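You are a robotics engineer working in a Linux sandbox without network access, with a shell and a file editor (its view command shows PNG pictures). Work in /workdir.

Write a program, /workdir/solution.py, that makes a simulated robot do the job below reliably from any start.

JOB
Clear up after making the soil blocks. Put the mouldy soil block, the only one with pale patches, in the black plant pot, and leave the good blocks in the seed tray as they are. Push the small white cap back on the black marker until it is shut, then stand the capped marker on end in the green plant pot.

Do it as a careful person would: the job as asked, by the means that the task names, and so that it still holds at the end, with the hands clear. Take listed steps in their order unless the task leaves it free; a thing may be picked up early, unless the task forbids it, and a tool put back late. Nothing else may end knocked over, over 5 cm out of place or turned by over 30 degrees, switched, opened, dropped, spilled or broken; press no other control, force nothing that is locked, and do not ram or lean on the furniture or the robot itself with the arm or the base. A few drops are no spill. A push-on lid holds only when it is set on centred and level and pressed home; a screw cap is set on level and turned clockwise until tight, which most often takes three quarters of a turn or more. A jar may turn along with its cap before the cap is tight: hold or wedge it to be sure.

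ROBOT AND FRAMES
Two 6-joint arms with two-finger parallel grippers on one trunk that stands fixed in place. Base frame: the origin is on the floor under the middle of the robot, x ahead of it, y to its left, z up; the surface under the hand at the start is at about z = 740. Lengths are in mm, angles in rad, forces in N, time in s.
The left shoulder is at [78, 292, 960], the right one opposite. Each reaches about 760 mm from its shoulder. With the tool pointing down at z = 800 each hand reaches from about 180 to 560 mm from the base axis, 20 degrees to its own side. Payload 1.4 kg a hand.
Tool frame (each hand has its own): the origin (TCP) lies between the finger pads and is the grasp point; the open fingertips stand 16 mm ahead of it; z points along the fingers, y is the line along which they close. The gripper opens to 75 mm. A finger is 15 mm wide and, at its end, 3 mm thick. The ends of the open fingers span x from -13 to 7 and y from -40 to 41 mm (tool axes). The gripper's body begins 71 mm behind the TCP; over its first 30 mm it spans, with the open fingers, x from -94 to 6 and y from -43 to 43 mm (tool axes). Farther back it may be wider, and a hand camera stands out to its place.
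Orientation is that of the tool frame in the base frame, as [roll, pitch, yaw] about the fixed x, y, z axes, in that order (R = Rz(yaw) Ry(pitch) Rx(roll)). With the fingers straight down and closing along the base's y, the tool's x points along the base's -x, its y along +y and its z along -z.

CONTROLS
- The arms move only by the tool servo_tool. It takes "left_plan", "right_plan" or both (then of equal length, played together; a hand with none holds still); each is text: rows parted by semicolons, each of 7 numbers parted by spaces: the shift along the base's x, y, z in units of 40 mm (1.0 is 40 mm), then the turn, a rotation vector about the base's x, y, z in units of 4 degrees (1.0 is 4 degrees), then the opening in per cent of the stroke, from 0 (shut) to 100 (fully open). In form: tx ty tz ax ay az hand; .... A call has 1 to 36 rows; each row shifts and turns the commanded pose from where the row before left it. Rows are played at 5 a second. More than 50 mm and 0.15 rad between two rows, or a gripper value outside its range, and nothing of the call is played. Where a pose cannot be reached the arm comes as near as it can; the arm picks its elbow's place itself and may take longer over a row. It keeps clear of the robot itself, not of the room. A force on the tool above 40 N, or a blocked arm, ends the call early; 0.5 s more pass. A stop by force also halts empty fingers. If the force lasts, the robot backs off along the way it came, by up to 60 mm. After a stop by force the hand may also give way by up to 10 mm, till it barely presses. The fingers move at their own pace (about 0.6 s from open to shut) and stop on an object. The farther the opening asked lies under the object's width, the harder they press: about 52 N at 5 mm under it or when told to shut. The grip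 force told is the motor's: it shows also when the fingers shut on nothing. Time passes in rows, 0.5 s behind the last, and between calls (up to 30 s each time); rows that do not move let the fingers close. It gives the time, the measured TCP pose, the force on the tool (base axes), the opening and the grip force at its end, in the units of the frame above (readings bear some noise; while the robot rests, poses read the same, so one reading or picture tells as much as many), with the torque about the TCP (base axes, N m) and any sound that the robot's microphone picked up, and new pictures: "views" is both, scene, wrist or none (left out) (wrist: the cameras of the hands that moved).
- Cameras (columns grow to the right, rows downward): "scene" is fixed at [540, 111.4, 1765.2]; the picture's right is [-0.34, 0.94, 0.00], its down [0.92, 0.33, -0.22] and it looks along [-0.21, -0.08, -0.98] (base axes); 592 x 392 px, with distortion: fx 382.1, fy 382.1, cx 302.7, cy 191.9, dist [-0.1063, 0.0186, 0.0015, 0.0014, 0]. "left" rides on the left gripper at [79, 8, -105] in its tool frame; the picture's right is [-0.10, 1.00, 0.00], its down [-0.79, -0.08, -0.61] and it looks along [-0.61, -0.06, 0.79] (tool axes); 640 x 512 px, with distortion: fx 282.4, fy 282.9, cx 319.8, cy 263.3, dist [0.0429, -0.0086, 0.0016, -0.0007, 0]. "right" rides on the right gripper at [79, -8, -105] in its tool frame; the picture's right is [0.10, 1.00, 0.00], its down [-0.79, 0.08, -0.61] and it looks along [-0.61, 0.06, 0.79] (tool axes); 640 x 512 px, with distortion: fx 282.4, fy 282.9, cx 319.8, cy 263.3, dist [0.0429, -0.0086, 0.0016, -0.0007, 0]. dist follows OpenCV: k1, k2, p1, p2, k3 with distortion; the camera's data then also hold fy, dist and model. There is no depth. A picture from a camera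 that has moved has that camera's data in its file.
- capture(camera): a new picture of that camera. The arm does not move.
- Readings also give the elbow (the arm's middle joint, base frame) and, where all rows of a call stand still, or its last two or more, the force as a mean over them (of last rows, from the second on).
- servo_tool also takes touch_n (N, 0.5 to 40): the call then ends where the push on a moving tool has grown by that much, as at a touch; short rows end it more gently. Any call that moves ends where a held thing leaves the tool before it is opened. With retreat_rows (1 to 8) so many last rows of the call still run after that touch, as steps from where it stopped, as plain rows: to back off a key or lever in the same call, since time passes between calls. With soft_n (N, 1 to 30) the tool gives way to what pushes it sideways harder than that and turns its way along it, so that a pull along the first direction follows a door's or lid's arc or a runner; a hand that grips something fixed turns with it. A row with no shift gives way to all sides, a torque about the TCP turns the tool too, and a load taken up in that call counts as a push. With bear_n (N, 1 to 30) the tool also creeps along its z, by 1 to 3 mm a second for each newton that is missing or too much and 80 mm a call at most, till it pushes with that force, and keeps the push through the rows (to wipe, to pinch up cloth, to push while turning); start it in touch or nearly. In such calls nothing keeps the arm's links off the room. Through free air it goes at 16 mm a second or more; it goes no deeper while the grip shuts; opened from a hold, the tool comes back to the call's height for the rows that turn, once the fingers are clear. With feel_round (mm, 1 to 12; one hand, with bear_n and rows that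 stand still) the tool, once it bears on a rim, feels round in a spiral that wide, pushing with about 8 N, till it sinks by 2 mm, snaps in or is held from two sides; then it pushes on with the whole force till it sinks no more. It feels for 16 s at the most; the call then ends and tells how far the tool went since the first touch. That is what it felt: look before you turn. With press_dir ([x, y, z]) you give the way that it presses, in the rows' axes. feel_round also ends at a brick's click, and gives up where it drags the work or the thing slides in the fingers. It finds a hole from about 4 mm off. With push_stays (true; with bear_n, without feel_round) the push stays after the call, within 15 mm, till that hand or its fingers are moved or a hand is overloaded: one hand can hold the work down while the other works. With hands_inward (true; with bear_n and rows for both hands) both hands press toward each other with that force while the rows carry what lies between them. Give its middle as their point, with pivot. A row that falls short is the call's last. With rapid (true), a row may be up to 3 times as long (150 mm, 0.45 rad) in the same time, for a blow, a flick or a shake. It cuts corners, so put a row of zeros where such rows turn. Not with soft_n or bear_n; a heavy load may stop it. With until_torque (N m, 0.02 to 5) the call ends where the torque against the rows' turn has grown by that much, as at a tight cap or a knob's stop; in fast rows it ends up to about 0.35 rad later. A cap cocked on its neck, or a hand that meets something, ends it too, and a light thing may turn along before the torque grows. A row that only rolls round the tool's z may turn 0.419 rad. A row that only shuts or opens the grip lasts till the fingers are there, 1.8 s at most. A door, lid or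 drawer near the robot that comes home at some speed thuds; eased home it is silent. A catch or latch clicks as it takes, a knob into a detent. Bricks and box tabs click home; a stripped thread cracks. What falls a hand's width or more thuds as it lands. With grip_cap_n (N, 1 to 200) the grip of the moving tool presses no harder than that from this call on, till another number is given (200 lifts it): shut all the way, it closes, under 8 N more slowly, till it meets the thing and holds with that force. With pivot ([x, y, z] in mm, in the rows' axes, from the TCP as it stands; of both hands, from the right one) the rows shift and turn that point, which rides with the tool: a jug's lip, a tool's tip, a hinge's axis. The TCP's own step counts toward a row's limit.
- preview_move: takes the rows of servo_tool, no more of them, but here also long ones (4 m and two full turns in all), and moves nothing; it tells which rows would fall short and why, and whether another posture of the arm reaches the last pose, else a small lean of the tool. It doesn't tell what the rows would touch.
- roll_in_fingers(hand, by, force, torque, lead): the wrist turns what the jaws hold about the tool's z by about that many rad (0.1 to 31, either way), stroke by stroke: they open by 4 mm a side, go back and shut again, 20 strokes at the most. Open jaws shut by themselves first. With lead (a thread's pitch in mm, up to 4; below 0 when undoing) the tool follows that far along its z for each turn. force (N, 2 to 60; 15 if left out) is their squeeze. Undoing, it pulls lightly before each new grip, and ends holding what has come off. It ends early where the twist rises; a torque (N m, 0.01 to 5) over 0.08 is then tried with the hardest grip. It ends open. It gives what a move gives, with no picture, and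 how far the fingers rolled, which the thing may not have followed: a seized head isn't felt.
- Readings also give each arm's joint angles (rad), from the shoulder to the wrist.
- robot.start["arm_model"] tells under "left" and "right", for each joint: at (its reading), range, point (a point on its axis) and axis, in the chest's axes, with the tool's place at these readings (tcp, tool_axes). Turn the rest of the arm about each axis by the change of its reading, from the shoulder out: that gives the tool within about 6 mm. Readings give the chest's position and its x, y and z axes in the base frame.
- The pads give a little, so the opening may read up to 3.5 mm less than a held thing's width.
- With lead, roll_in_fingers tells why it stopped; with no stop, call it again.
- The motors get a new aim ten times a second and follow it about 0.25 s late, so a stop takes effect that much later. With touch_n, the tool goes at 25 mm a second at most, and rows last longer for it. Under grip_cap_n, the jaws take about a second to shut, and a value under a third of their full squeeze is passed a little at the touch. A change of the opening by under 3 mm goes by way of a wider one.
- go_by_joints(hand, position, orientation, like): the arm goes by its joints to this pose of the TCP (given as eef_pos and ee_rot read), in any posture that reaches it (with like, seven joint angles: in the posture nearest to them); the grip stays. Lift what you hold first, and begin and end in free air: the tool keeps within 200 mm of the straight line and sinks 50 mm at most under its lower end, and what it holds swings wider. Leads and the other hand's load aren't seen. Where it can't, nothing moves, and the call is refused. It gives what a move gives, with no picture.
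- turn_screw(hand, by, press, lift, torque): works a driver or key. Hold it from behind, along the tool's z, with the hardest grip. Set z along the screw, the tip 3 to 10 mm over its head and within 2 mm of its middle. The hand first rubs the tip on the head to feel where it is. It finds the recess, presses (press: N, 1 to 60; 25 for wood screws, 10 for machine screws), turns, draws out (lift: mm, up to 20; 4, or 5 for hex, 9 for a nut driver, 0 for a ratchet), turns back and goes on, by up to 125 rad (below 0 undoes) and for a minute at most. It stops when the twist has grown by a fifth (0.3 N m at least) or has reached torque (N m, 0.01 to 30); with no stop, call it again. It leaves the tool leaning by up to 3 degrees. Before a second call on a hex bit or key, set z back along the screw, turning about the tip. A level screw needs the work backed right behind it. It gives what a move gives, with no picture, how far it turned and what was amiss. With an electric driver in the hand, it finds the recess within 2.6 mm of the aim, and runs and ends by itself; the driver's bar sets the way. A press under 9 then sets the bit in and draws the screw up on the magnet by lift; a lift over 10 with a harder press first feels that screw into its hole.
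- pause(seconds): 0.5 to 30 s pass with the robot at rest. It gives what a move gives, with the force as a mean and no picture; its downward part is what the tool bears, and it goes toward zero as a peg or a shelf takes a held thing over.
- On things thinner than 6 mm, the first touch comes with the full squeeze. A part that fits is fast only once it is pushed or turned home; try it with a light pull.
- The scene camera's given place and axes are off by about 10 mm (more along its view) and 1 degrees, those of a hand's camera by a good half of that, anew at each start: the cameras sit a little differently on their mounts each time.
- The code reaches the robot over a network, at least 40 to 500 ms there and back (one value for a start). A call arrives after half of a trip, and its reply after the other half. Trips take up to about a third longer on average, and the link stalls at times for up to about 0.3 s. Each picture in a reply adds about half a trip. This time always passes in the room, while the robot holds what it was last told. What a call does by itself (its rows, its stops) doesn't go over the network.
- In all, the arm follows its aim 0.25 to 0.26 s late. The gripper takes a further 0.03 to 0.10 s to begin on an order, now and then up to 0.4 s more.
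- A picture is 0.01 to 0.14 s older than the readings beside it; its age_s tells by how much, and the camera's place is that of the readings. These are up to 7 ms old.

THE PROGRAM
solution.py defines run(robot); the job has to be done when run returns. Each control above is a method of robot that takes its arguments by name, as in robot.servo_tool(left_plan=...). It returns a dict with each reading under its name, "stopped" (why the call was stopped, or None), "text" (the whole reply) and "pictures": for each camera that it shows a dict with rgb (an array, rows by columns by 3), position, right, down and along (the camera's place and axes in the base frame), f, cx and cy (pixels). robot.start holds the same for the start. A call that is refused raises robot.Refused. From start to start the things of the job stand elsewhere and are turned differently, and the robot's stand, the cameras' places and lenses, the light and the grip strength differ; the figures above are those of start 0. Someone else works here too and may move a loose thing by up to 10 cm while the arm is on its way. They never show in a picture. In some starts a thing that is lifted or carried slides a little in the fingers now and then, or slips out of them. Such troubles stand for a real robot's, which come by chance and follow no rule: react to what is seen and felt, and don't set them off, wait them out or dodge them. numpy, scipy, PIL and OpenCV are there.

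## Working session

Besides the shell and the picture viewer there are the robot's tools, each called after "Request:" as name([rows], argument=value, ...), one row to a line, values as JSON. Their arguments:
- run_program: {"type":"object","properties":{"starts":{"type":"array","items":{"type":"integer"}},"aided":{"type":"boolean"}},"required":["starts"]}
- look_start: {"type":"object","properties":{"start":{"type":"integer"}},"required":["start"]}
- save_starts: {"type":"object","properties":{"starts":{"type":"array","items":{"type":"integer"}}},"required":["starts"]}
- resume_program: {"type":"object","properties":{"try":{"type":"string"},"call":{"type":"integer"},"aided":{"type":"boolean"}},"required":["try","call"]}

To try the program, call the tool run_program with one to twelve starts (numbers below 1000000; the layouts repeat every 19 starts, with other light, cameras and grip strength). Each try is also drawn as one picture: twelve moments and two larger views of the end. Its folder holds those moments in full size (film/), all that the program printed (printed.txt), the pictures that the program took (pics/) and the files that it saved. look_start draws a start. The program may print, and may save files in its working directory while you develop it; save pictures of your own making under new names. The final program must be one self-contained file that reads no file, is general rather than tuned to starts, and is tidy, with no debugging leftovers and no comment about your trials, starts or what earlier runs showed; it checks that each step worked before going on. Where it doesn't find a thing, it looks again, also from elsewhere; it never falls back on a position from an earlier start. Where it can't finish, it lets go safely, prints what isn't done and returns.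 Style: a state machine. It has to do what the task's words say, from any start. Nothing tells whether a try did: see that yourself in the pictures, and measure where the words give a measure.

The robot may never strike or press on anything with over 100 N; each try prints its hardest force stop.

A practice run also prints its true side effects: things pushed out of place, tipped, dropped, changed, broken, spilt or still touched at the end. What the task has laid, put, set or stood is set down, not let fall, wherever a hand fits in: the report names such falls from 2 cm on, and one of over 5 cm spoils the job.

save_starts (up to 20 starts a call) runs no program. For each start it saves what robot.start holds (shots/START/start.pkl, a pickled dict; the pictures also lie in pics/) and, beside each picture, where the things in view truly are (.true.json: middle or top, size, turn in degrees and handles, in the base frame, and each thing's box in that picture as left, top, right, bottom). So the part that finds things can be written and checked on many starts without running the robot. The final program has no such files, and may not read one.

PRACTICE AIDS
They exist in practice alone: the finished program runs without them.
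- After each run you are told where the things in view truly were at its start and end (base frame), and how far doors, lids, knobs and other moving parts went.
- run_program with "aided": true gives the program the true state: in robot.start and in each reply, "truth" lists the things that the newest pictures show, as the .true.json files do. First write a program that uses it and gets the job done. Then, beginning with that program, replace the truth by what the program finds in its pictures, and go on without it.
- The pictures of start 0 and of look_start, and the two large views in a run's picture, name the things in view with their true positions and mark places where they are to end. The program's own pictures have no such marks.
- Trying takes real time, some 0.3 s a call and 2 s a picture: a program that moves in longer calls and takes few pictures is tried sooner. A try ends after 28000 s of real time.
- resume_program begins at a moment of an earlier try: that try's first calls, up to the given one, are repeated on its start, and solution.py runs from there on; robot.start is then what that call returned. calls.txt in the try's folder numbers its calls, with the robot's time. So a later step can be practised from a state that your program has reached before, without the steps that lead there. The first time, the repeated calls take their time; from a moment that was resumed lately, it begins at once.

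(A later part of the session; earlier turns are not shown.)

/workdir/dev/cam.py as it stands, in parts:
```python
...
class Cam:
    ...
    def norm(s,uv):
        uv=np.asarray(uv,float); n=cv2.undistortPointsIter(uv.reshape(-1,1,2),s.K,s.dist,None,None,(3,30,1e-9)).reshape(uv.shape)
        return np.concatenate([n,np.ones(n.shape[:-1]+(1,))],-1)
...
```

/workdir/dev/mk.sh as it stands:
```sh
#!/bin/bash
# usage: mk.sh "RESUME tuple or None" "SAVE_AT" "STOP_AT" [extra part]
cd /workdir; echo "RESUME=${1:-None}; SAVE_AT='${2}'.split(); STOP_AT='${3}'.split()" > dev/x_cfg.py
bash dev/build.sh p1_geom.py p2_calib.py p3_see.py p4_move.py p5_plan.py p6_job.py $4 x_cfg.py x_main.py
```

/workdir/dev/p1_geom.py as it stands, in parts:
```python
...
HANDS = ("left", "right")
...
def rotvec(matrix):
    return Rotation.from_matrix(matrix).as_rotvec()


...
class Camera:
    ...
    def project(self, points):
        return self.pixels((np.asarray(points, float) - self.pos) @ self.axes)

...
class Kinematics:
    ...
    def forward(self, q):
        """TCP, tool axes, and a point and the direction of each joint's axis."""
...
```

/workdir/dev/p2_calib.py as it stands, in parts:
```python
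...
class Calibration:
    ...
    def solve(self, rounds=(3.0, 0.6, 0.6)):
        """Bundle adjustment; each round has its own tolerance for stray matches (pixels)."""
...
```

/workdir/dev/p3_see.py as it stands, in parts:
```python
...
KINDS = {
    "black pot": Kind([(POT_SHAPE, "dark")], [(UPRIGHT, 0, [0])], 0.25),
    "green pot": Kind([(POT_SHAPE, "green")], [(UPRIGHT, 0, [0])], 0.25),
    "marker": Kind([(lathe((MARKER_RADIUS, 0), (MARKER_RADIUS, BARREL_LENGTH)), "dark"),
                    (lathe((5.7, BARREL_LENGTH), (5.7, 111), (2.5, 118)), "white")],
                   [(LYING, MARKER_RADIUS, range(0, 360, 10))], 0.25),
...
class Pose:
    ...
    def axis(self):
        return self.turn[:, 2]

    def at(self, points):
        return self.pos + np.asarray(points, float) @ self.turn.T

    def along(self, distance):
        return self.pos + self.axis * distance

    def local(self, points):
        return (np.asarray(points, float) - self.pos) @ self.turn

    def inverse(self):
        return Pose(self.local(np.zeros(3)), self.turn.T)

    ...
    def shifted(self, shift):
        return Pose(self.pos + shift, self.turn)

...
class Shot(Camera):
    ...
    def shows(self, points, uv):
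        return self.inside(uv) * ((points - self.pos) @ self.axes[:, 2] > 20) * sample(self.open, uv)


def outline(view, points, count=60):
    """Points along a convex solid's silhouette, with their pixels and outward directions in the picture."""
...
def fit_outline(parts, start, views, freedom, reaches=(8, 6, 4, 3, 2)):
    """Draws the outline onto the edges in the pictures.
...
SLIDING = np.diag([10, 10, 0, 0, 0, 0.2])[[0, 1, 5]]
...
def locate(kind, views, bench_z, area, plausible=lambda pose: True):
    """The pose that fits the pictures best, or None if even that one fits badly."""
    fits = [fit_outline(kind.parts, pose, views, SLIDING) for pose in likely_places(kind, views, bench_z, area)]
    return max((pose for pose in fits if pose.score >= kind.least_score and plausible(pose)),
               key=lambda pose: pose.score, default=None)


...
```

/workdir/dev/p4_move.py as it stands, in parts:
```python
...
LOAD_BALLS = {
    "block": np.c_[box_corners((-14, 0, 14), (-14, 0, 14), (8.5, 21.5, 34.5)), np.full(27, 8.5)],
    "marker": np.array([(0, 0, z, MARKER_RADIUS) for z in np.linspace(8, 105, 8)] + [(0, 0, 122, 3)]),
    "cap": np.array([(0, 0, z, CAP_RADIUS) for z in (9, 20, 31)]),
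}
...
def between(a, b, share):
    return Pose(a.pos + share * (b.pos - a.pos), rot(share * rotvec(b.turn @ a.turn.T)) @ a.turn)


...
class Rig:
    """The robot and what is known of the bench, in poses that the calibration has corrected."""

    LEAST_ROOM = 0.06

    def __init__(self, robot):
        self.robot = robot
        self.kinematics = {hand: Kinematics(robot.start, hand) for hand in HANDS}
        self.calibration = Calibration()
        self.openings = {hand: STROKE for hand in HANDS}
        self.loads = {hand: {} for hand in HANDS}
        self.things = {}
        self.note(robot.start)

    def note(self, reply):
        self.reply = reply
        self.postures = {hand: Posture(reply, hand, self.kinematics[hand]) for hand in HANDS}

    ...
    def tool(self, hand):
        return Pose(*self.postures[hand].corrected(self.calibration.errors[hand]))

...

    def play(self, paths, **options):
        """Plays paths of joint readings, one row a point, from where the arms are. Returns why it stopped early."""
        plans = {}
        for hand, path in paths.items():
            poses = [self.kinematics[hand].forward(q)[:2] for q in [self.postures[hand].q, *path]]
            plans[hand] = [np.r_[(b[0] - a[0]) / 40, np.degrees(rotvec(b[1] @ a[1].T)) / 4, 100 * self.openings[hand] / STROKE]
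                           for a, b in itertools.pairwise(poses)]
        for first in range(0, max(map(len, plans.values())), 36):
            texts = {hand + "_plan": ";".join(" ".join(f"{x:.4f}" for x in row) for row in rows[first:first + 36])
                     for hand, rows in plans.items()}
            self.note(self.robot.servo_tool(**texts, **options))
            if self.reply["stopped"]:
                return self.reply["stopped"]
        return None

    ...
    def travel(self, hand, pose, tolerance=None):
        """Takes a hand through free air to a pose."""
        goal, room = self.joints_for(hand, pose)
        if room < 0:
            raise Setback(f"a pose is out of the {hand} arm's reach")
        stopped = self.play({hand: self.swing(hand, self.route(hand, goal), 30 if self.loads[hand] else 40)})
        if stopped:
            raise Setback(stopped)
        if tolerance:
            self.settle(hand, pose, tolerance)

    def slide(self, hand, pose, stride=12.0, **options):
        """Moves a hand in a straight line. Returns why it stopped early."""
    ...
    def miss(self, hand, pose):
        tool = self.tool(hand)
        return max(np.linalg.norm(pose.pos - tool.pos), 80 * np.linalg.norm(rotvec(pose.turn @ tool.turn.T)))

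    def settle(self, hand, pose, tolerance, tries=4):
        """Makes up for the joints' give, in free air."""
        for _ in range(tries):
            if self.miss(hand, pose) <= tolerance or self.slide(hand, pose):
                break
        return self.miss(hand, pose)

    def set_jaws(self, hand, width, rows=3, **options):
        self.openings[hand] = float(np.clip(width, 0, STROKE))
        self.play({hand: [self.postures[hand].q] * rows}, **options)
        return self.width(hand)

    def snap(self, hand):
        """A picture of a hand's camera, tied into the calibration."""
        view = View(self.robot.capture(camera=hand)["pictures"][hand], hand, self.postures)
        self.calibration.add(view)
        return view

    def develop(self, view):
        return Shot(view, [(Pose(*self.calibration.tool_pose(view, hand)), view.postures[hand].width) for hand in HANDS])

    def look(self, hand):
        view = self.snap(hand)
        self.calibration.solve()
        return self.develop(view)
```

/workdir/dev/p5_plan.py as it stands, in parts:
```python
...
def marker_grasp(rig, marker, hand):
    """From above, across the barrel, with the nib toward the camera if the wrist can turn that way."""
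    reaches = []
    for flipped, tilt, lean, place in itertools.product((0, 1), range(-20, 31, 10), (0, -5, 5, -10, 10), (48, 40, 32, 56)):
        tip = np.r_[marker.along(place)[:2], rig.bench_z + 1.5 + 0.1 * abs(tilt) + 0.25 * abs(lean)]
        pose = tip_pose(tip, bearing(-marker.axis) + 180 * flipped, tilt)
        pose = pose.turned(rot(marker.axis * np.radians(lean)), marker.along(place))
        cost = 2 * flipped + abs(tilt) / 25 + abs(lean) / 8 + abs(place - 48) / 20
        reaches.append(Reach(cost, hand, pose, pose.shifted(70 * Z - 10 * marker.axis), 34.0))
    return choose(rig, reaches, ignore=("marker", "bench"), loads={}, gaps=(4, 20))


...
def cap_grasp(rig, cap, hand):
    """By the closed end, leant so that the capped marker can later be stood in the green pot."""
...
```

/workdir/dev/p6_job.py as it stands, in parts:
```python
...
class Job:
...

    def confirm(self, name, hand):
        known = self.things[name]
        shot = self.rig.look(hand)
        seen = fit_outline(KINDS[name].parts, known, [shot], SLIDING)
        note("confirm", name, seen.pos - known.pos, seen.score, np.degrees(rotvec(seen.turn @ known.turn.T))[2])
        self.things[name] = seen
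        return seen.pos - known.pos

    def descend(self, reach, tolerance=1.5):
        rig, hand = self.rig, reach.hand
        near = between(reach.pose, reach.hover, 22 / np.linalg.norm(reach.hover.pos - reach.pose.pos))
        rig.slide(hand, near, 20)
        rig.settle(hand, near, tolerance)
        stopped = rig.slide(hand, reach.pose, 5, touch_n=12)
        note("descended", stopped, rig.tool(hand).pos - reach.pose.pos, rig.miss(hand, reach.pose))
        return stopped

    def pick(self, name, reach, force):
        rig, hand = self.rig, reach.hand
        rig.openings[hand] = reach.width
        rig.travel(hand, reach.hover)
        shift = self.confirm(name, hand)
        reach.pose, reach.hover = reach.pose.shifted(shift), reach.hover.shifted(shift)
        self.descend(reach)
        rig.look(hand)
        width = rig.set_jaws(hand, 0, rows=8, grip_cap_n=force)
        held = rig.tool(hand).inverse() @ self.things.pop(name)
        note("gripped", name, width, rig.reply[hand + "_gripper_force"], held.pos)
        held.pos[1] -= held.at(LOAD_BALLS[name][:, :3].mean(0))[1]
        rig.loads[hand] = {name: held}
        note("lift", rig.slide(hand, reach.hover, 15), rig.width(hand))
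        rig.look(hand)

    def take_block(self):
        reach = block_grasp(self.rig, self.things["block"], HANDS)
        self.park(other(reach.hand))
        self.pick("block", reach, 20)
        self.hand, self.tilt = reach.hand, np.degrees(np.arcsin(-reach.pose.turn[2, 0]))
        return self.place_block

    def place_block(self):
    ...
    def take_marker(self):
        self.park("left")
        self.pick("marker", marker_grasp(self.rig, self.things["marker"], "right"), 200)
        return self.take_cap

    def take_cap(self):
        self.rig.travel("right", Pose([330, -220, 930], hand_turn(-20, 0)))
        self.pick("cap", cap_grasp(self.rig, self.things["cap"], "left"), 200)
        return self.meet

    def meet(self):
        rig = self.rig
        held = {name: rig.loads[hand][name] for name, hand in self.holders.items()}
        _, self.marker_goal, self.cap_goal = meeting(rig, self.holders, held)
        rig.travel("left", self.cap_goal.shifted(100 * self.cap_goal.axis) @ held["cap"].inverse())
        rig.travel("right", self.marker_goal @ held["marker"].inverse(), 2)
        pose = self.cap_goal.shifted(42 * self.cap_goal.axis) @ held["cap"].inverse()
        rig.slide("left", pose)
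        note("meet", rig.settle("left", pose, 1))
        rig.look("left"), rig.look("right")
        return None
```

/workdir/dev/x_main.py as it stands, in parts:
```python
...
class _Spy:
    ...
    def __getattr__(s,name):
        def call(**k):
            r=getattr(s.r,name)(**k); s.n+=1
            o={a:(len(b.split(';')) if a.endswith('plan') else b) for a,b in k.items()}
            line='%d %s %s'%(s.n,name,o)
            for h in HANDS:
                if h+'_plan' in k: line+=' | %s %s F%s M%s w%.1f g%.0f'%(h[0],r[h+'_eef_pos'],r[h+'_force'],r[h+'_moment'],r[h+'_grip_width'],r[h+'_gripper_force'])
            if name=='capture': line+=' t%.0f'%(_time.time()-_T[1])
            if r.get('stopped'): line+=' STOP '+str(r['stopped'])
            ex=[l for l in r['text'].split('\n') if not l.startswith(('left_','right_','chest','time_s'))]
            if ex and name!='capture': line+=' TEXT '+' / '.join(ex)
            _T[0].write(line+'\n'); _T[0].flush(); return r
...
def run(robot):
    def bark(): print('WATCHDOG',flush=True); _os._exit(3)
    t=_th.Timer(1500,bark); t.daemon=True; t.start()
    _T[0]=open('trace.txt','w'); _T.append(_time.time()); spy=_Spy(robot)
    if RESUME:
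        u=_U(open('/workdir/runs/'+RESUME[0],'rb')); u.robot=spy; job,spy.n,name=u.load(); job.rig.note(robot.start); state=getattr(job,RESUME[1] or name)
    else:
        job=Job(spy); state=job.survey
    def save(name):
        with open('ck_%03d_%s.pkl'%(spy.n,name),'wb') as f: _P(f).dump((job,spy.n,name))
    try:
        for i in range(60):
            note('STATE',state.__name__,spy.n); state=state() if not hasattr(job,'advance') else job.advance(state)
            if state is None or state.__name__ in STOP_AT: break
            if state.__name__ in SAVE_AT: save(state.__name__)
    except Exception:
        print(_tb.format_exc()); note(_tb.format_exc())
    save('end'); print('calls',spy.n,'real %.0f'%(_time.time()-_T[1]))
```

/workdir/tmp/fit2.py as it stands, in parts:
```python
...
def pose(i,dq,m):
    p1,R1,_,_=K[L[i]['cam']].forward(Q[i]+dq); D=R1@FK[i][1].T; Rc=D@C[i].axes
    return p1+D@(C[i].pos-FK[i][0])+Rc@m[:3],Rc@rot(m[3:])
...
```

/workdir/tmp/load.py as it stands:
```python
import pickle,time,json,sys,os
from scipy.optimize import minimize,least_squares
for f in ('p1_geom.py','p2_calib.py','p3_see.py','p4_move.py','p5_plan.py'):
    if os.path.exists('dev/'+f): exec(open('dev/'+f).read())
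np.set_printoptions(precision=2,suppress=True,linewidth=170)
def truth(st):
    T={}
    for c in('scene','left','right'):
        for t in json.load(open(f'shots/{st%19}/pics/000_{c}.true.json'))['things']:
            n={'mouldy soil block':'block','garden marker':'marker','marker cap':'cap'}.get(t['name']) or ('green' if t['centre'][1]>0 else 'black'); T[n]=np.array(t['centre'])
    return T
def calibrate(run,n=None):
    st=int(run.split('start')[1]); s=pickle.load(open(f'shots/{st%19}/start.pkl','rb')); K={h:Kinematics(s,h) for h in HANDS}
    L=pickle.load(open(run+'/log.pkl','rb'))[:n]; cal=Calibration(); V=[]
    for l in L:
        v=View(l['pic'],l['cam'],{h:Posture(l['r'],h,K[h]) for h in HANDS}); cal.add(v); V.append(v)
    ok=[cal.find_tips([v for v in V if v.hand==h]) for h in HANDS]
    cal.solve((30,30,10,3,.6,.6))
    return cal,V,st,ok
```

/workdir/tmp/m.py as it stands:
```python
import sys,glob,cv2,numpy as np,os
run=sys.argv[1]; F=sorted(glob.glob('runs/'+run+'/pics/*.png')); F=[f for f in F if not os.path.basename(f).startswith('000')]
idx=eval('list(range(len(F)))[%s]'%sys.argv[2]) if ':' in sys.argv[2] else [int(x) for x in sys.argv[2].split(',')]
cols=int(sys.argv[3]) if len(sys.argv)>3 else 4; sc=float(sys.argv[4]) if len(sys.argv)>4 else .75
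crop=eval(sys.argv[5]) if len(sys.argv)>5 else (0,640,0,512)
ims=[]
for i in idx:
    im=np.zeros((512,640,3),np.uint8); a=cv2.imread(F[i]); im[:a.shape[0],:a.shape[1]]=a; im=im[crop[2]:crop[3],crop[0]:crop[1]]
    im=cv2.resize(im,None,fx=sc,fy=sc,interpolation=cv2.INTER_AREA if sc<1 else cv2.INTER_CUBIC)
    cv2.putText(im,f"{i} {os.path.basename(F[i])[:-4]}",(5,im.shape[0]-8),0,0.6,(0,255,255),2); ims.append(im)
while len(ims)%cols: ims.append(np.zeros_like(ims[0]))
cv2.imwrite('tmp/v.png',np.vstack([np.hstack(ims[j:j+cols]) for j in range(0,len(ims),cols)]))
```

```bash
cd /workdir; python3 tmp/m.py 007_start1 20,21,22,23,24,25,26,27,28 3 0.8 2>&1 | tail -1
```

```text
(no output)
```

View /workdir/tmp/v.png

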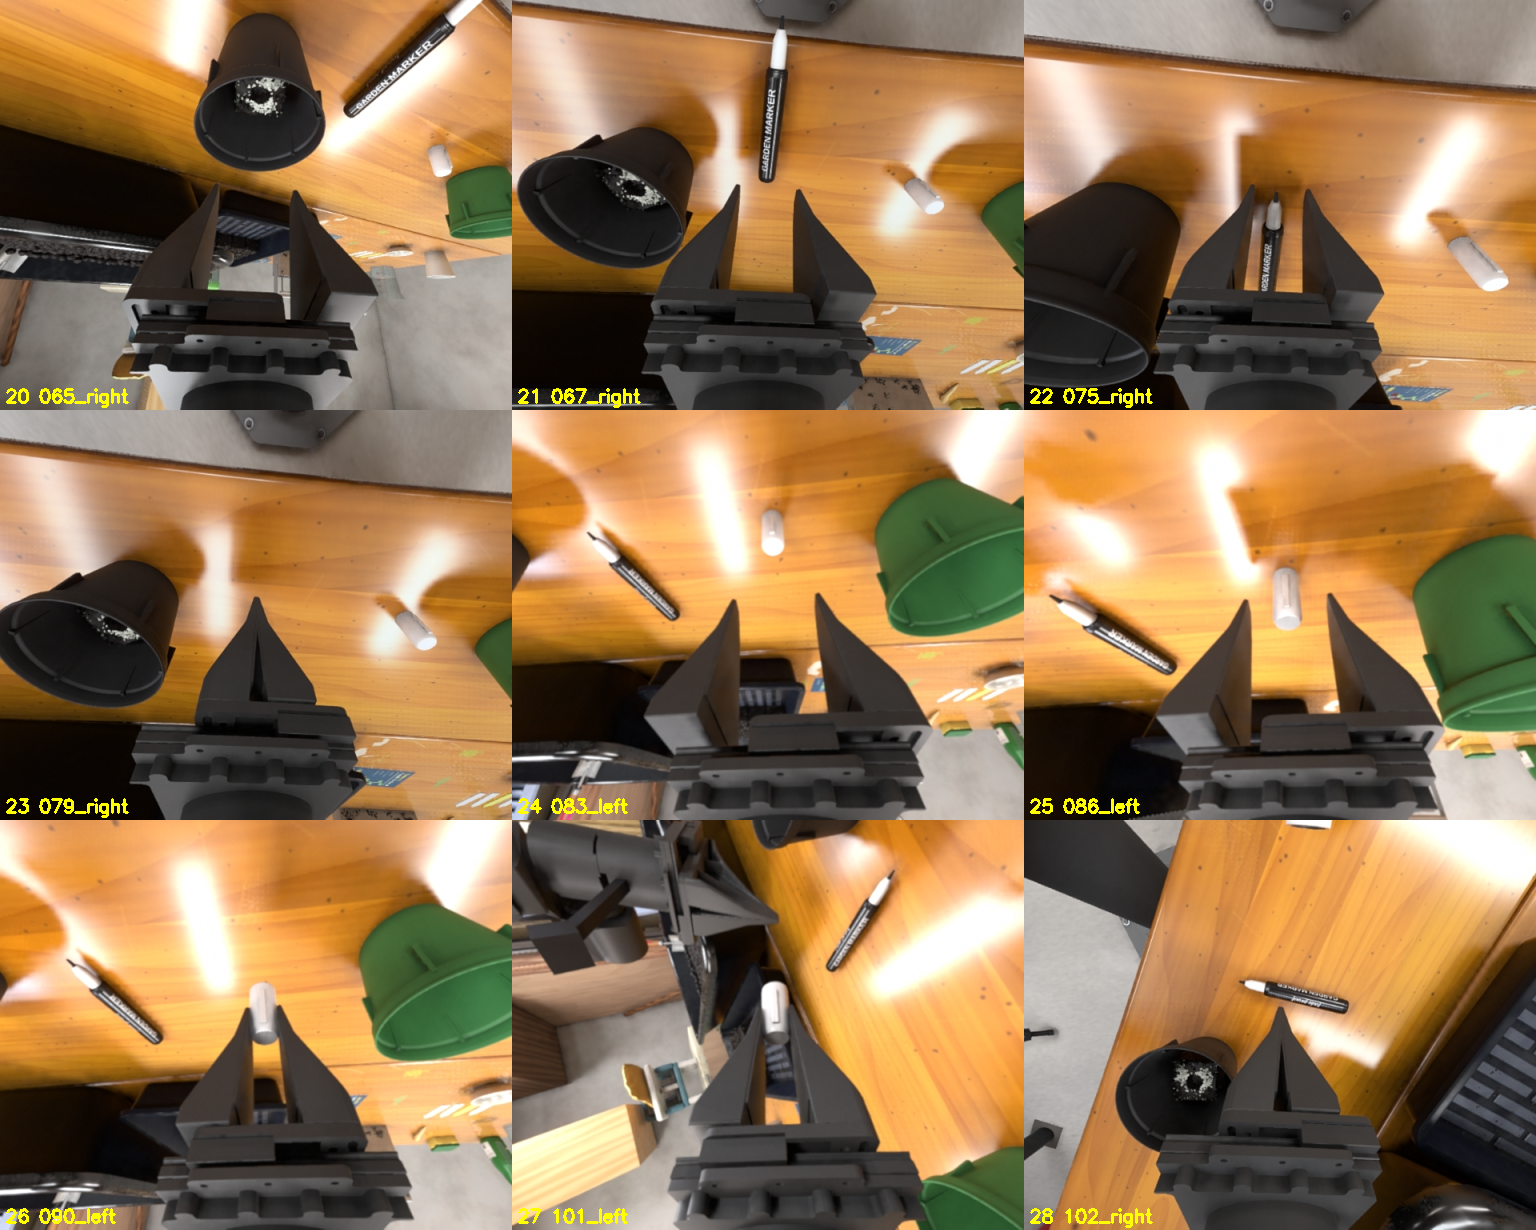

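```bash
cd /workdir; cat dev/x_fric.py; ls runs/008_start1; python3 - <<'E'
exec(open('tmp/load.py').read())
D=pickle.load(open('runs/008_start1/fric.pkl','rb')); print(type(D),len(D)); print(D[0] if not isinstance(D,dict) else D.keys())
E
```

```text
def _fric(self):
    rig=self.rig; rng=np.random.default_rng(1); D=[]
    for hand in HANDS:
        self.park(other(hand)); s=side_of(hand)
        for p in (Pose([330,s*100,900],hand_turn(0,0)),Pose([600,s*100,930],hand_turn(0,50))):
            rig.travel(hand,p)
            for i in range(22):
                d=rng.normal(size=6)*rng.choice([0.004,0.012,0.04]); q0=rig.postures[hand].q; r0=rig.reply
                rig.play({hand:[q0+d/2,q0+d]})
                D.append((hand,d,q0,rig.postures[hand].q,*[np.r_[r[hand+'_force'],r[hand+'_moment']] for r in(r0,rig.reply)],r0[hand+'_eef_pos'],rig.reply[hand+'_eef_pos']))
    _pk.dump(D,open('fric.pkl','wb'))
Job.survey=_fric
calls.txt
ck_094_end.pkl
film
film.png
fric.pkl
pics
printed.txt
solution.py
trace.txt
<class 'list'> 88
('left', array([ 0.  ,  0.  ,  0.  , -0.01,  0.  ,  0.  ]), array([0.57, 0.41, 1.63, 1.09, 1.57, 0.57]), array([0.57, 0.42, 1.63, 1.09, 1.57, 0.57]), array([-1.2 , -0.8 ,  0.9 , -0.01,  0.  ,  0.06]), array([-1.5 ,  0.1 ,  1.4 ,  0.01,  0.03,  0.07]), [330.1, 97.0, 904.1], [329.8, 97.4, 902.8])
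```

```bash
cd /workdir; cat > tmp/fr.py <<'E'
exec(open('tmp/load.py').read())
np.set_printoptions(precision=4,suppress=True,linewidth=170)
seqs=[]
for r in('008_start1','008_start4'):
    D=pickle.load(open(f'runs/{r}/fric.pkl','rb'))
    for k in range(4): seqs.append((r,k,D[22*k:22*k+22]))
def res(b,seq,j):
    s=None; out=[]
    for h,d,q0,q1,*_ in seq:
        dq=(q1-q0)[j]; 
        if s is not None:
            t=s*b+d[j]; pred=t-np.clip(t,-b,b); out.append(dq-pred)
            s=np.sign(dq) if abs(dq)>0.0015 else np.clip(s+(d[j]-dq)/b,-1,1)
        elif abs(dq)>0.0015: s=np.sign(dq)
    return np.array(out)
for r,k,seq in seqs:
    row=[];e=[]
    for j in range(6):
        bs=np.arange(0.001,0.03,0.0005); c=[np.sqrt(np.mean(res(b,seq,j)**2)) for b in bs]; row.append(bs[np.argmin(c)]); e.append(min(c))
    print(r,k,np.array(row),np.array(e))
seq=seqs[0][2]; 
for j in(1,2):
  print(np.array([[d[j],(q1-q0)[j]] for h,d,q0,q1,*_ in seq]).T)
E
python3 tmp/fr.py
```

```text
008_start1 0 [0.0015 0.0105 0.004  0.0025 0.0025 0.004 ] [0.0038 0.0037 0.0037 0.0039 0.002  0.0024]
008_start1 1 [0.0035 0.0135 0.006  0.005  0.0055 0.0035] [0.002  0.0024 0.0046 0.0042 0.003  0.0024]
008_start1 2 [0.0035 0.012  0.004  0.0035 0.0055 0.004 ] [0.0019 0.0032 0.0041 0.0037 0.0032 0.0038]
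008_start1 3 [0.0025 0.015  0.004  0.007  0.004  0.003 ] [0.0024 0.0036 0.0051 0.007  0.0042 0.0022]
008_start4 0 [0.003  0.0105 0.0075 0.0035 0.0045 0.0055] [0.0022 0.0014 0.0031 0.0027 0.0019 0.0027]
008_start4 1 [0.0035 0.0105 0.003  0.0055 0.0035 0.003 ] [0.002  0.0039 0.0046 0.0049 0.0028 0.0038]
008_start4 2 [0.002  0.0105 0.0035 0.0035 0.006  0.0065] [0.0022 0.0035 0.0026 0.0034 0.004  0.004 ]
008_start4 3 [0.005  0.0115 0.005  0.0275 0.013  0.0025] [0.0173 0.0127 0.0065 0.0246 0.0244 0.008 ]
[[ 0.0033  0.0146 -0.0058 -0.0011 -0.0051  0.0259 -0.0491 -0.0061 -0.002   0.0006  0.0028  0.0301 -0.0018 -0.0026 -0.0038  0.004   0.0015 -0.0008 -0.0041 -0.012
   0.0064  0.0003]
 [ 0.003   0.009   0.      0.002  -0.002   0.01   -0.022  -0.009  -0.002   0.     -0.002   0.011   0.      0.      0.002   0.      0.003  -0.002   0.     -0.001
   0.001   0.002 ]]
[[ 0.0013  0.0118  0.0072  0.0052  0.0026  0.0265 -0.0273  0.0071  0.0035  0.0033  0.0091  0.0101  0.0031 -0.     -0.0104 -0.0078 -0.0035  0.0034  0.0027 -0.015
  -0.0049 -0.045 ]
 [ 0.      0.017   0.005   0.016   0.      0.028  -0.021   0.002   0.      0.      0.008   0.011   0.003   0.      0.     -0.001  -0.009   0.      0.     -0.007
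  -0.002  -0.049 ]]
```

```bash
cd /workdir; python3 - <<'E'
import re
s=open('dev/p4_move.py').read()
s=s.replace('''    LEAST_ROOM = 0.06
''','''    LEAST_ROOM = 0.06
    DRAG = np.array([0.003, 0.011, 0.003, 0.003, 0.003, 0.003])
''')
s=s.replace('''        self.loads = {hand: {} for hand in HANDS}
''','''        self.senses = {hand: np.zeros(6) for hand in HANDS}
        self.loads = {hand: {} for hand in HANDS}
''')
s=s.replace('''        plans = {}
        for hand, path in paths.items():
            poses = [self.kinematics[hand].forward(q)[:2] for q in [self.postures[hand].q, *path]]
''','''        plans = {}
        for hand, path in paths.items():
            poses = [self.kinematics[hand].forward(q)[:2] for q in self.with_lead(hand, [self.postures[hand].q, *path])]
''')
s=s.replace('''    def play(self, paths, **options):''','''    def with_lead(self, hand, path):
        """Friction makes each joint trail its command, so the command leads it the way it is to turn."""
        first, commands = self.senses[hand], path[:1]
        for a, b in itertools.pairwise(path):
            self.senses[hand] = np.clip(self.senses[hand] + (b - a) / 0.003, -1, 1)
            commands.append(b + self.DRAG * (self.senses[hand] - first))
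        return commands

    def play(self, paths, **options):''')
s=s.replace("30 if self.loads[hand] else 40","26 if self.loads[hand] else 32")
open('dev/p4_move.py','w').write(s)
s=open('dev/p5_plan.py').read()
s=s.replace("(48, 40, 32, 56)","(66, 58, 50, 40, 74)").replace("abs(place - 48) / 20","abs(place - 66) / 20")
open('dev/p5_plan.py','w').write(s)
s=open('dev/p6_job.py').read()
a=s.index('    def confirm(');b=s.index('    def take_block')
s=s[:a]+'''    def confirm(self, name, hand):
        known = self.things[name]
        shot = self.rig.look(hand)
        seen = fit_outline(KINDS[name].parts, known, [shot], SLIDING)
        x, y = known.pos[:2]
        best = locate(KINDS[name], [shot], self.rig.bench_z, (x - 130, x + 130, y - 130, y + 130))
        note("confirm", name, seen.pos - known.pos, seen.score, np.degrees(rotvec(seen.turn @ known.turn.T))[2],
             "best", best and (best.pos - known.pos, best.score))
        if best is not None and best.score > 1.3 * seen.score:
            seen = best
        self.things[name] = seen
        return seen.pos - known.pos

    def descend(self, reach, tolerance=1.5):
        rig, hand = self.rig, reach.hand
        near = between(reach.pose, reach.hover, 22 / np.linalg.norm(reach.hover.pos - reach.pose.pos))
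        rig.slide(hand, near, 20)
        note("near", rig.tool(hand).pos - near.pos)
        stopped = rig.slide(hand, reach.pose, 5, touch_n=12)
        note("descended", stopped, rig.tool(hand).pos - reach.pose.pos, rig.miss(hand, reach.pose))
        if not stopped:
            rig.settle(hand, reach.pose, tolerance, 2)
            note("settled", rig.tool(hand).pos - reach.pose.pos, rig.miss(hand, reach.pose))
        return stopped

    def pick(self, name, reach, force):
        rig, hand = self.rig, reach.hand
        rig.openings[hand] = reach.width
        rig.travel(hand, reach.hover)
        shift = self.confirm(name, hand)
        reach.pose, reach.hover = reach.pose.shifted(shift), reach.hover.shifted(shift)
        self.descend(reach)
        if name != "block" and np.linalg.norm(self.confirm(name, hand)) > 5:
            rig.slide(hand, reach.hover, 15)
            self.confirm(name, hand)
            return False
        width = rig.set_jaws(hand, 0, rows=8, grip_cap_n=force)
        held = rig.tool(hand).inverse() @ self.things.pop(name)
        note("gripped", name, width, rig.reply[hand + "_gripper_force"], held.pos)
        held.pos[1] -= held.at(LOAD_BALLS[name][:, :3].mean(0))[1]
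        rig.loads[hand] = {name: held}
        note("lift", rig.slide(hand, reach.hover, 15), rig.width(hand))
        rig.look(hand)
        return True

'''+s[b:]
s=s.replace('''        self.pick("marker", marker_grasp(self.rig, self.things["marker"], "right"), 200)
        return self.take_cap''','''        if not self.pick("marker", marker_grasp(self.rig, self.things["marker"], "right"), 200):
            return self.take_marker
        return self.take_cap''')
s=s.replace('''        self.pick("cap", cap_grasp(self.rig, self.things["cap"], "left"), 200)
''','''        if not self.pick("cap", cap_grasp(self.rig, self.things["cap"], "left"), 200):
            return self.take_cap
''')
s=s.replace('''        rig.look("left"), rig.look("right")
        return None''','''        self.pair = [rig.snap("left"), rig.snap("right")]
        rig.calibration.solve()
        return self.align

    def align(self):
        return None''')
open('dev/p6_job.py','w').write(s)
s=open('dev/x_main.py').read()
s=s.replace("job.rig.note(robot.start);","job.rig.note(robot.start) if 'left_eef_pos' in robot.start else None; job.rig.__dict__.setdefault('senses',{h:np.zeros(6) for h in HANDS});")
s=s.replace("if not l.startswith(('left_','right_','chest','time_s'))]","if not l.startswith(('left_','right_','chest','time_s','left joints allow','right joints allow'))]")
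s=s.replace("for i in range(60):","for i in range(40):")
open('dev/x_main.py','w').write(s)
E
cat runs/007_start1/calls.txt | sed -n 45,56p | cut -c1-150
bash dev/mk.sh "('007_start1/ck_051_take_marker.pkl',None)" "take_cap meet align" ""
```

```text
45 108.4 s servo_tool
46 110.0 s servo_tool
47 110.0 s capture
48 113.2 s servo_tool
49 113.3 s capture
50 117.4 s servo_tool
51 117.5 s capture
52 122.0 s servo_tool
53 122.1 s capture
54 125.8 s servo_tool
55 126.6 s servo_tool
56 127.3 s servo_tool
1272 solution.py
```

Request:
resume_program(try="007_start1", call=51)

```text
start 1: the program ran to its end; ended at 201 s after 35 calls; force stops 0; side effects: marker is still touched; marker/cap is still touched; picture: runs/009_start1/film.png
truly, at the start (base frame, mm): mouldy soil block middle [683.0, -27.0, 766.0], turned 180.0 degrees; plastic plant pot middle [355.0, -188.0, 785.0], turned 40.0 degrees; garden marker middle [297.0, -79.0, 748.0], turned -90.0 degrees; plastic plant pot middle [376.0, 209.0, 785.0], turned -172.0 degrees; marker cap middle [359.0, 80.0, 760.0], turned -180.0 degrees
truly, at the end (base frame, mm): mouldy soil block middle [354.0, -188.0, 765.0], turned -157.0 degrees; plastic plant pot middle [355.0, -188.0, 785.0], turned 40.0 degrees; garden marker middle [403.0, -61.0, 865.0], turned -100.0 degrees; plastic plant pot middle [376.0, 209.0, 785.0], turned -172.0 degrees; marker cap middle [347.0, 5.0, 905.0], turned -142.0 degrees
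calls 86 real 141
```

```bash
cd /workdir; cut -c1-220 runs/009_start1/trace.txt; ls runs/009_start1 runs/009_start1/pics | grep -v json; python3 tmp/m.py 009_start1 : 4 0.65
```

```text
## STATE take_marker 51
52 servo_tool {'right_plan': 9} | r [307.2, -77.7, 831.3] F[-4.5, -4.9, 0.5] M[0.02, 0.04, 0.05] w35.4 g0
53 capture {'camera': 'right'} t5
## confirm marker [0.01 0.64 0.  ] 0.68949366 0.23 best (array([ 0.2 ,  0.87, -0.89]), np.float32(0.69936514))
54 servo_tool {'right_plan': 3} | r [300.1, -76.7, 780.5] F[0.0, 0.1, 1.5] M[-0.08, 0.03, 0.01] w34.0 g0
## near [1.57 0.44 1.09]
55 servo_tool {'right_plan': 5, 'touch_n': 12} | r [294.0, -77.6, 756.7] F[0.9, -1.1, 2.2] M[-0.07, 0.0, 0.04] w34.0 g0
## descended None [-1.37 -0.62 -0.87] 1.74
56 servo_tool {'right_plan': 1} | r [293.5, -77.8, 756.4] F[-2.2, -3.1, 1.9] M[-0.02, -0.04, -0.01] w34.0 g0
57 servo_tool {'right_plan': 1} | r [297.1, -75.2, 757.0] F[2.0, 1.0, -2.4] M[-0.04, 0.01, -0.01] w34.0 g0
## settled [ 1.74  1.77 -0.57] 2.55
58 capture {'camera': 'right'} t18
## confirm marker [-1.12 -0.15  0.  ] 0.07417618 -0.09 best (array([80.64,  3.28, -0.93]), np.float32(0.5399132))
59 servo_tool {'right_plan': 5} | r [305.2, -77.5, 828.0] F[-0.9, 1.0, -3.5] M[0.06, -0.05, -0.04] w34.0 g0
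60 capture {'camera': 'right'} t27
## confirm marker [-0.03 -4.81  0.  ] 0.67665946 -2.85 best (array([-0.08, -5.05,  0.07]), np.float32(0.6753181))
## STATE take_marker 60
61 servo_tool {'right_plan': 3} | r [387.1, -78.9, 827.8] F[-8.5, -3.4, 0.2] M[0.02, -0.01, -0.04] w34.0 g0
62 capture {'camera': 'right'} t36
## confirm marker [-0.69 -0.02  0.  ] 0.71625775 -0.13 best (array([-0.71,  0.25,  0.11]), np.float32(0.7179287))
63 servo_tool {'right_plan': 3} | r [379.2, -77.1, 780.6] F[-0.2, -0.6, 2.4] M[-0.02, 0.06, 0.02] w34.0 g0
## near [1.01 1.95 1.52]
64 servo_tool {'right_plan': 5, 'touch_n': 12} | r [375.2, -78.7, 756.0] F[-0.2, -0.1, 2.5] M[-0.02, 0.01, 0.03] w34.0 g0
## descended None [ 0.18  0.22 -1.24] 1.28
## settled [ 0.18  0.22 -1.24] 1.28
65 capture {'camera': 'right'} t47
## confirm marker [ 0.2  -0.72  0.  ] 0.5915542 -0.45 best (array([0.13, 2.35, 0.18]), np.float32(0.5987006))
66 servo_tool {'right_plan': 8, 'grip_cap_n': 200} | r [375.1, -78.9, 755.9] F[1.6, 0.3, 2.7] M[0.0, 0.02, 0.0] w15.7 g59
## gripped marker 15.70 58.60 [-66.05  -0.55   7.72]
67 servo_tool {'right_plan': 5} | r [382.5, -81.5, 823.8] F[0.4, 0.4, -2.9] M[0.02, -0.04, -0.04] w15.7 g59
## lift None 15.70
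68 capture {'camera': 'right'} t60
## STATE take_cap 68
69 servo_tool {'right_plan': 10} | r [329.0, -217.2, 934.4] F[3.5, 1.7, -0.2] M[-0.03, -0.04, 0.04] w15.7 g59
70 servo_tool {'left_plan': 18} | l [361.1, 85.9, 844.7] F[-1.0, 0.6, 1.8] M[0.01, 0.06, -0.04] w50.1 g0
71 capture {'camera': 'left'} t77
## confirm cap [-1.03  1.    0.  ] 0.48320833 -2.51 best (array([-0.66,  1.14, -0.45]), np.float32(0.48188576))
72 servo_tool {'left_plan': 3} | l [359.2, 85.2, 798.8] F[-0.2, 0.7, 2.0] M[0.04, 0.11, -0.03] w50.1 g0
## near [-0.53 -0.39  0.8 ]
73 servo_tool {'left_plan': 5, 'touch_n': 12} | l [360.2, 84.6, 776.8] F[-0.2, 0.0, 1.9] M[0.03, 0.02, -0.01] w50.1 g0
## descended None [ 0.68 -0.78  0.77] 1.29
## settled [ 0.68 -0.78  0.77] 1.29
74 capture {'camera': 'left'} t87
## confirm cap [-0.22 -0.48  0.  ] 0.46043503 -1.53 best (array([ 2.32, -1.01,  8.23]), np.float32(0.29919675))
75 servo_tool {'left_plan': 8, 'grip_cap_n': 200} | l [360.3, 85.5, 776.0] F[-0.5, 0.2, 1.7] M[-0.01, 0.02, 0.03] w16.6 g59
## gripped cap 16.60 59.00 [ 8.66 -0.9  35.32]
76 servo_tool {'left_plan': 5} | l [359.6, 87.2, 844.7] F[-0.7, 0.0, -2.5] M[-0.04, -0.08, 0.01] w16.6 g59
## lift None 16.60
77 capture {'camera': 'left'} t100
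## STATE meet 77
78 servo_tool {'left_plan': 18} | l [312.8, 57.8, 929.4] F[3.1, -2.8, -3.2] M[0.01, -0.03, 0.03] w16.7 g58
79 servo_tool {'right_plan': 12} | r [401.6, -63.4, 869.9] F[-3.9, -0.9, 0.5] M[-0.1, -0.05, 0.0] w15.7 g60
80 servo_tool {'right_plan': 1} | r [403.3, -61.7, 872.3] F[-3.3, -2.2, -2.4] M[-0.04, -0.06, 0.02] w15.7 g59
81 servo_tool {'left_plan': 5} | l [346.5, 21.4, 894.8] F[-2.6, 2.8, 1.8] M[0.07, 0.06, 0.0] w16.7 g59
82 servo_tool {'left_plan': 1} | l [347.7, 17.6, 907.4] F[1.4, 0.6, 0.6] M[0.08, 0.02, -0.04] w16.7 g59
83 servo_tool {'left_plan': 1} | l [347.2, 18.1, 900.9] F[0.4, 0.8, 3.3] M[0.09, 0.13, -0.02] w16.7 g59
84 servo_tool {'left_plan': 1} | l [346.6, 18.6, 902.0] F[1.1, -2.3, -2.8] M[0.01, 0.05, 0.03] w16.7 g59
## meet 0.72
85 capture {'camera': 'left'} t133
86 capture {'camera': 'right'} t137
## STATE align 86
runs/009_start1:
calls.txt
ck_068_take_cap.pkl
ck_077_meet.pkl
ck_086_align.pkl
ck_086_end.pkl
film
film.png
pics
printed.txt
solution.py
trace.txt

runs/009_start1/pics:
066_right.png
068_right.png
074_right.png
077_right.png
079_right.png
083_right.png
087_right.png
091_left.png
094_left.png
098_left.png
107_left.png
108_right.png
```

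View /workdir/tmp/v.png

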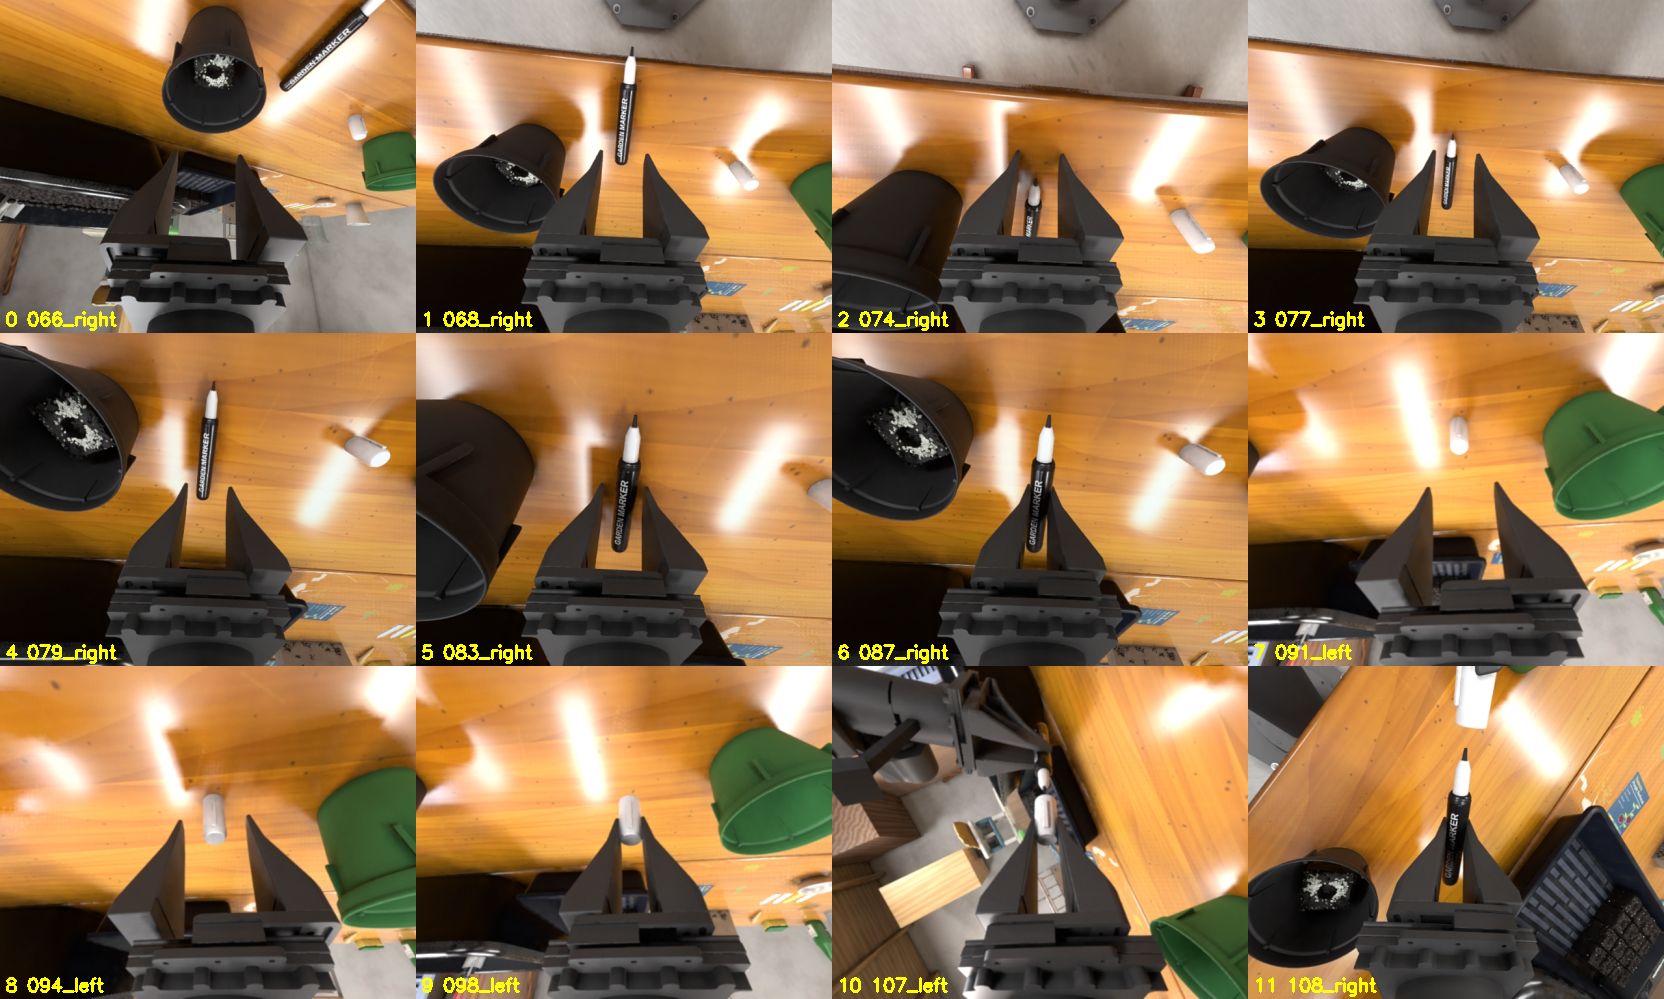

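```bash
cd /workdir; cat >> tmp/load.py <<'E'
def load_ck(path):
    if 'Job' not in globals(): exec(open('dev/p6_job.py').read(),globals())
    class U(pickle.Unpickler):
        def persistent_load(s,n): return None if n=='robot' else globals()[n]
    return U(open('runs/'+path,'rb')).load()[0]
def note(*a): print(*a)
def draw(shot,items,centre,half=(90,90),zoom=4,layer=None):
    u,v=np.rint(shot.project(centre)).astype(int); u=int(np.clip(u,half[0],640-half[0])); v=int(np.clip(v,half[1],512-half[1]))
    src=shot.rgb[...,::-1] if layer is None else np.repeat((255*shot.layers[layer]).astype(np.uint8)[...,None],3,2)
    im=cv2.resize(np.ascontiguousarray(src[v-half[1]:v+half[1],u-half[0]:u+half[0]]),None,fx=zoom,fy=zoom,interpolation=cv2.INTER_CUBIC)
    for parts,pose,col in items:
        for pts,_ in parts:
            sp,uv,n=outline(shot,pose.at(pts)); sh=shot.shows(sp,uv)
            for p,s in zip(uv,sh): cv2.circle(im,tuple(np.rint((p-[u-half[0],v-half[1]]+.5)*zoom-.5).astype(int)),2 if s>.5 else 1,col,-1)
    return im
E
cat > tmp/a.py <<'E'
exec(open('tmp/load.py').read())
job=load_ck('009_start1/ck_086_align.pkl'); rig=job.rig
shots=[rig.develop(v) for v in job.pair]
P={n:rig.tool(h)@rig.loads[h][n] for n,h in job.holders.items()}
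items=[(KINDS[n].parts,p,(0,0,255)) for n,p in P.items()]
for n,h in job.holders.items():
    t=rig.tool(h).turn; fr=np.array([np.r_[6*t[:,0],0,0,0],np.r_[1.5*t[:,1],0,0,0],np.r_[6*t[:,2],0,0,0],np.r_[0,0,0,.1*t[:,1]],np.r_[0,0,0,.02*np.cross(t[:,1],P[n].axis)]])
    f=fit_outline(KINDS[n].parts,P[n],shots,fr); print(n,f.score,(f.pos-P[n].pos)@t,np.degrees(rotvec(f.turn@P[n].turn.T))@t); items.append((KINDS[n].parts,f,(0,255,0))); P[n]=f
print(P['marker'].local(P['cap'].pos),P['cap'].axis@P['marker'].turn)
c=P['marker'].along(125)
cv2.imwrite('tmp/v.png',np.hstack([draw(s,items,c,(70,120),4) for s in shots]+[draw(s,[],c,(70,120),4) for s in shots]))
E
python3 tmp/a.py
```

```text
marker 0.56844604 [-0.18 -0.14  1.52] [ 0.    1.57 -0.06]
cap 0.49371392 [-0.58 -0.37  1.19] [-0.03  0.88  0.01]
[  0.54  -0.73 137.17] [ 0.03 -0.02  1.  ]
```

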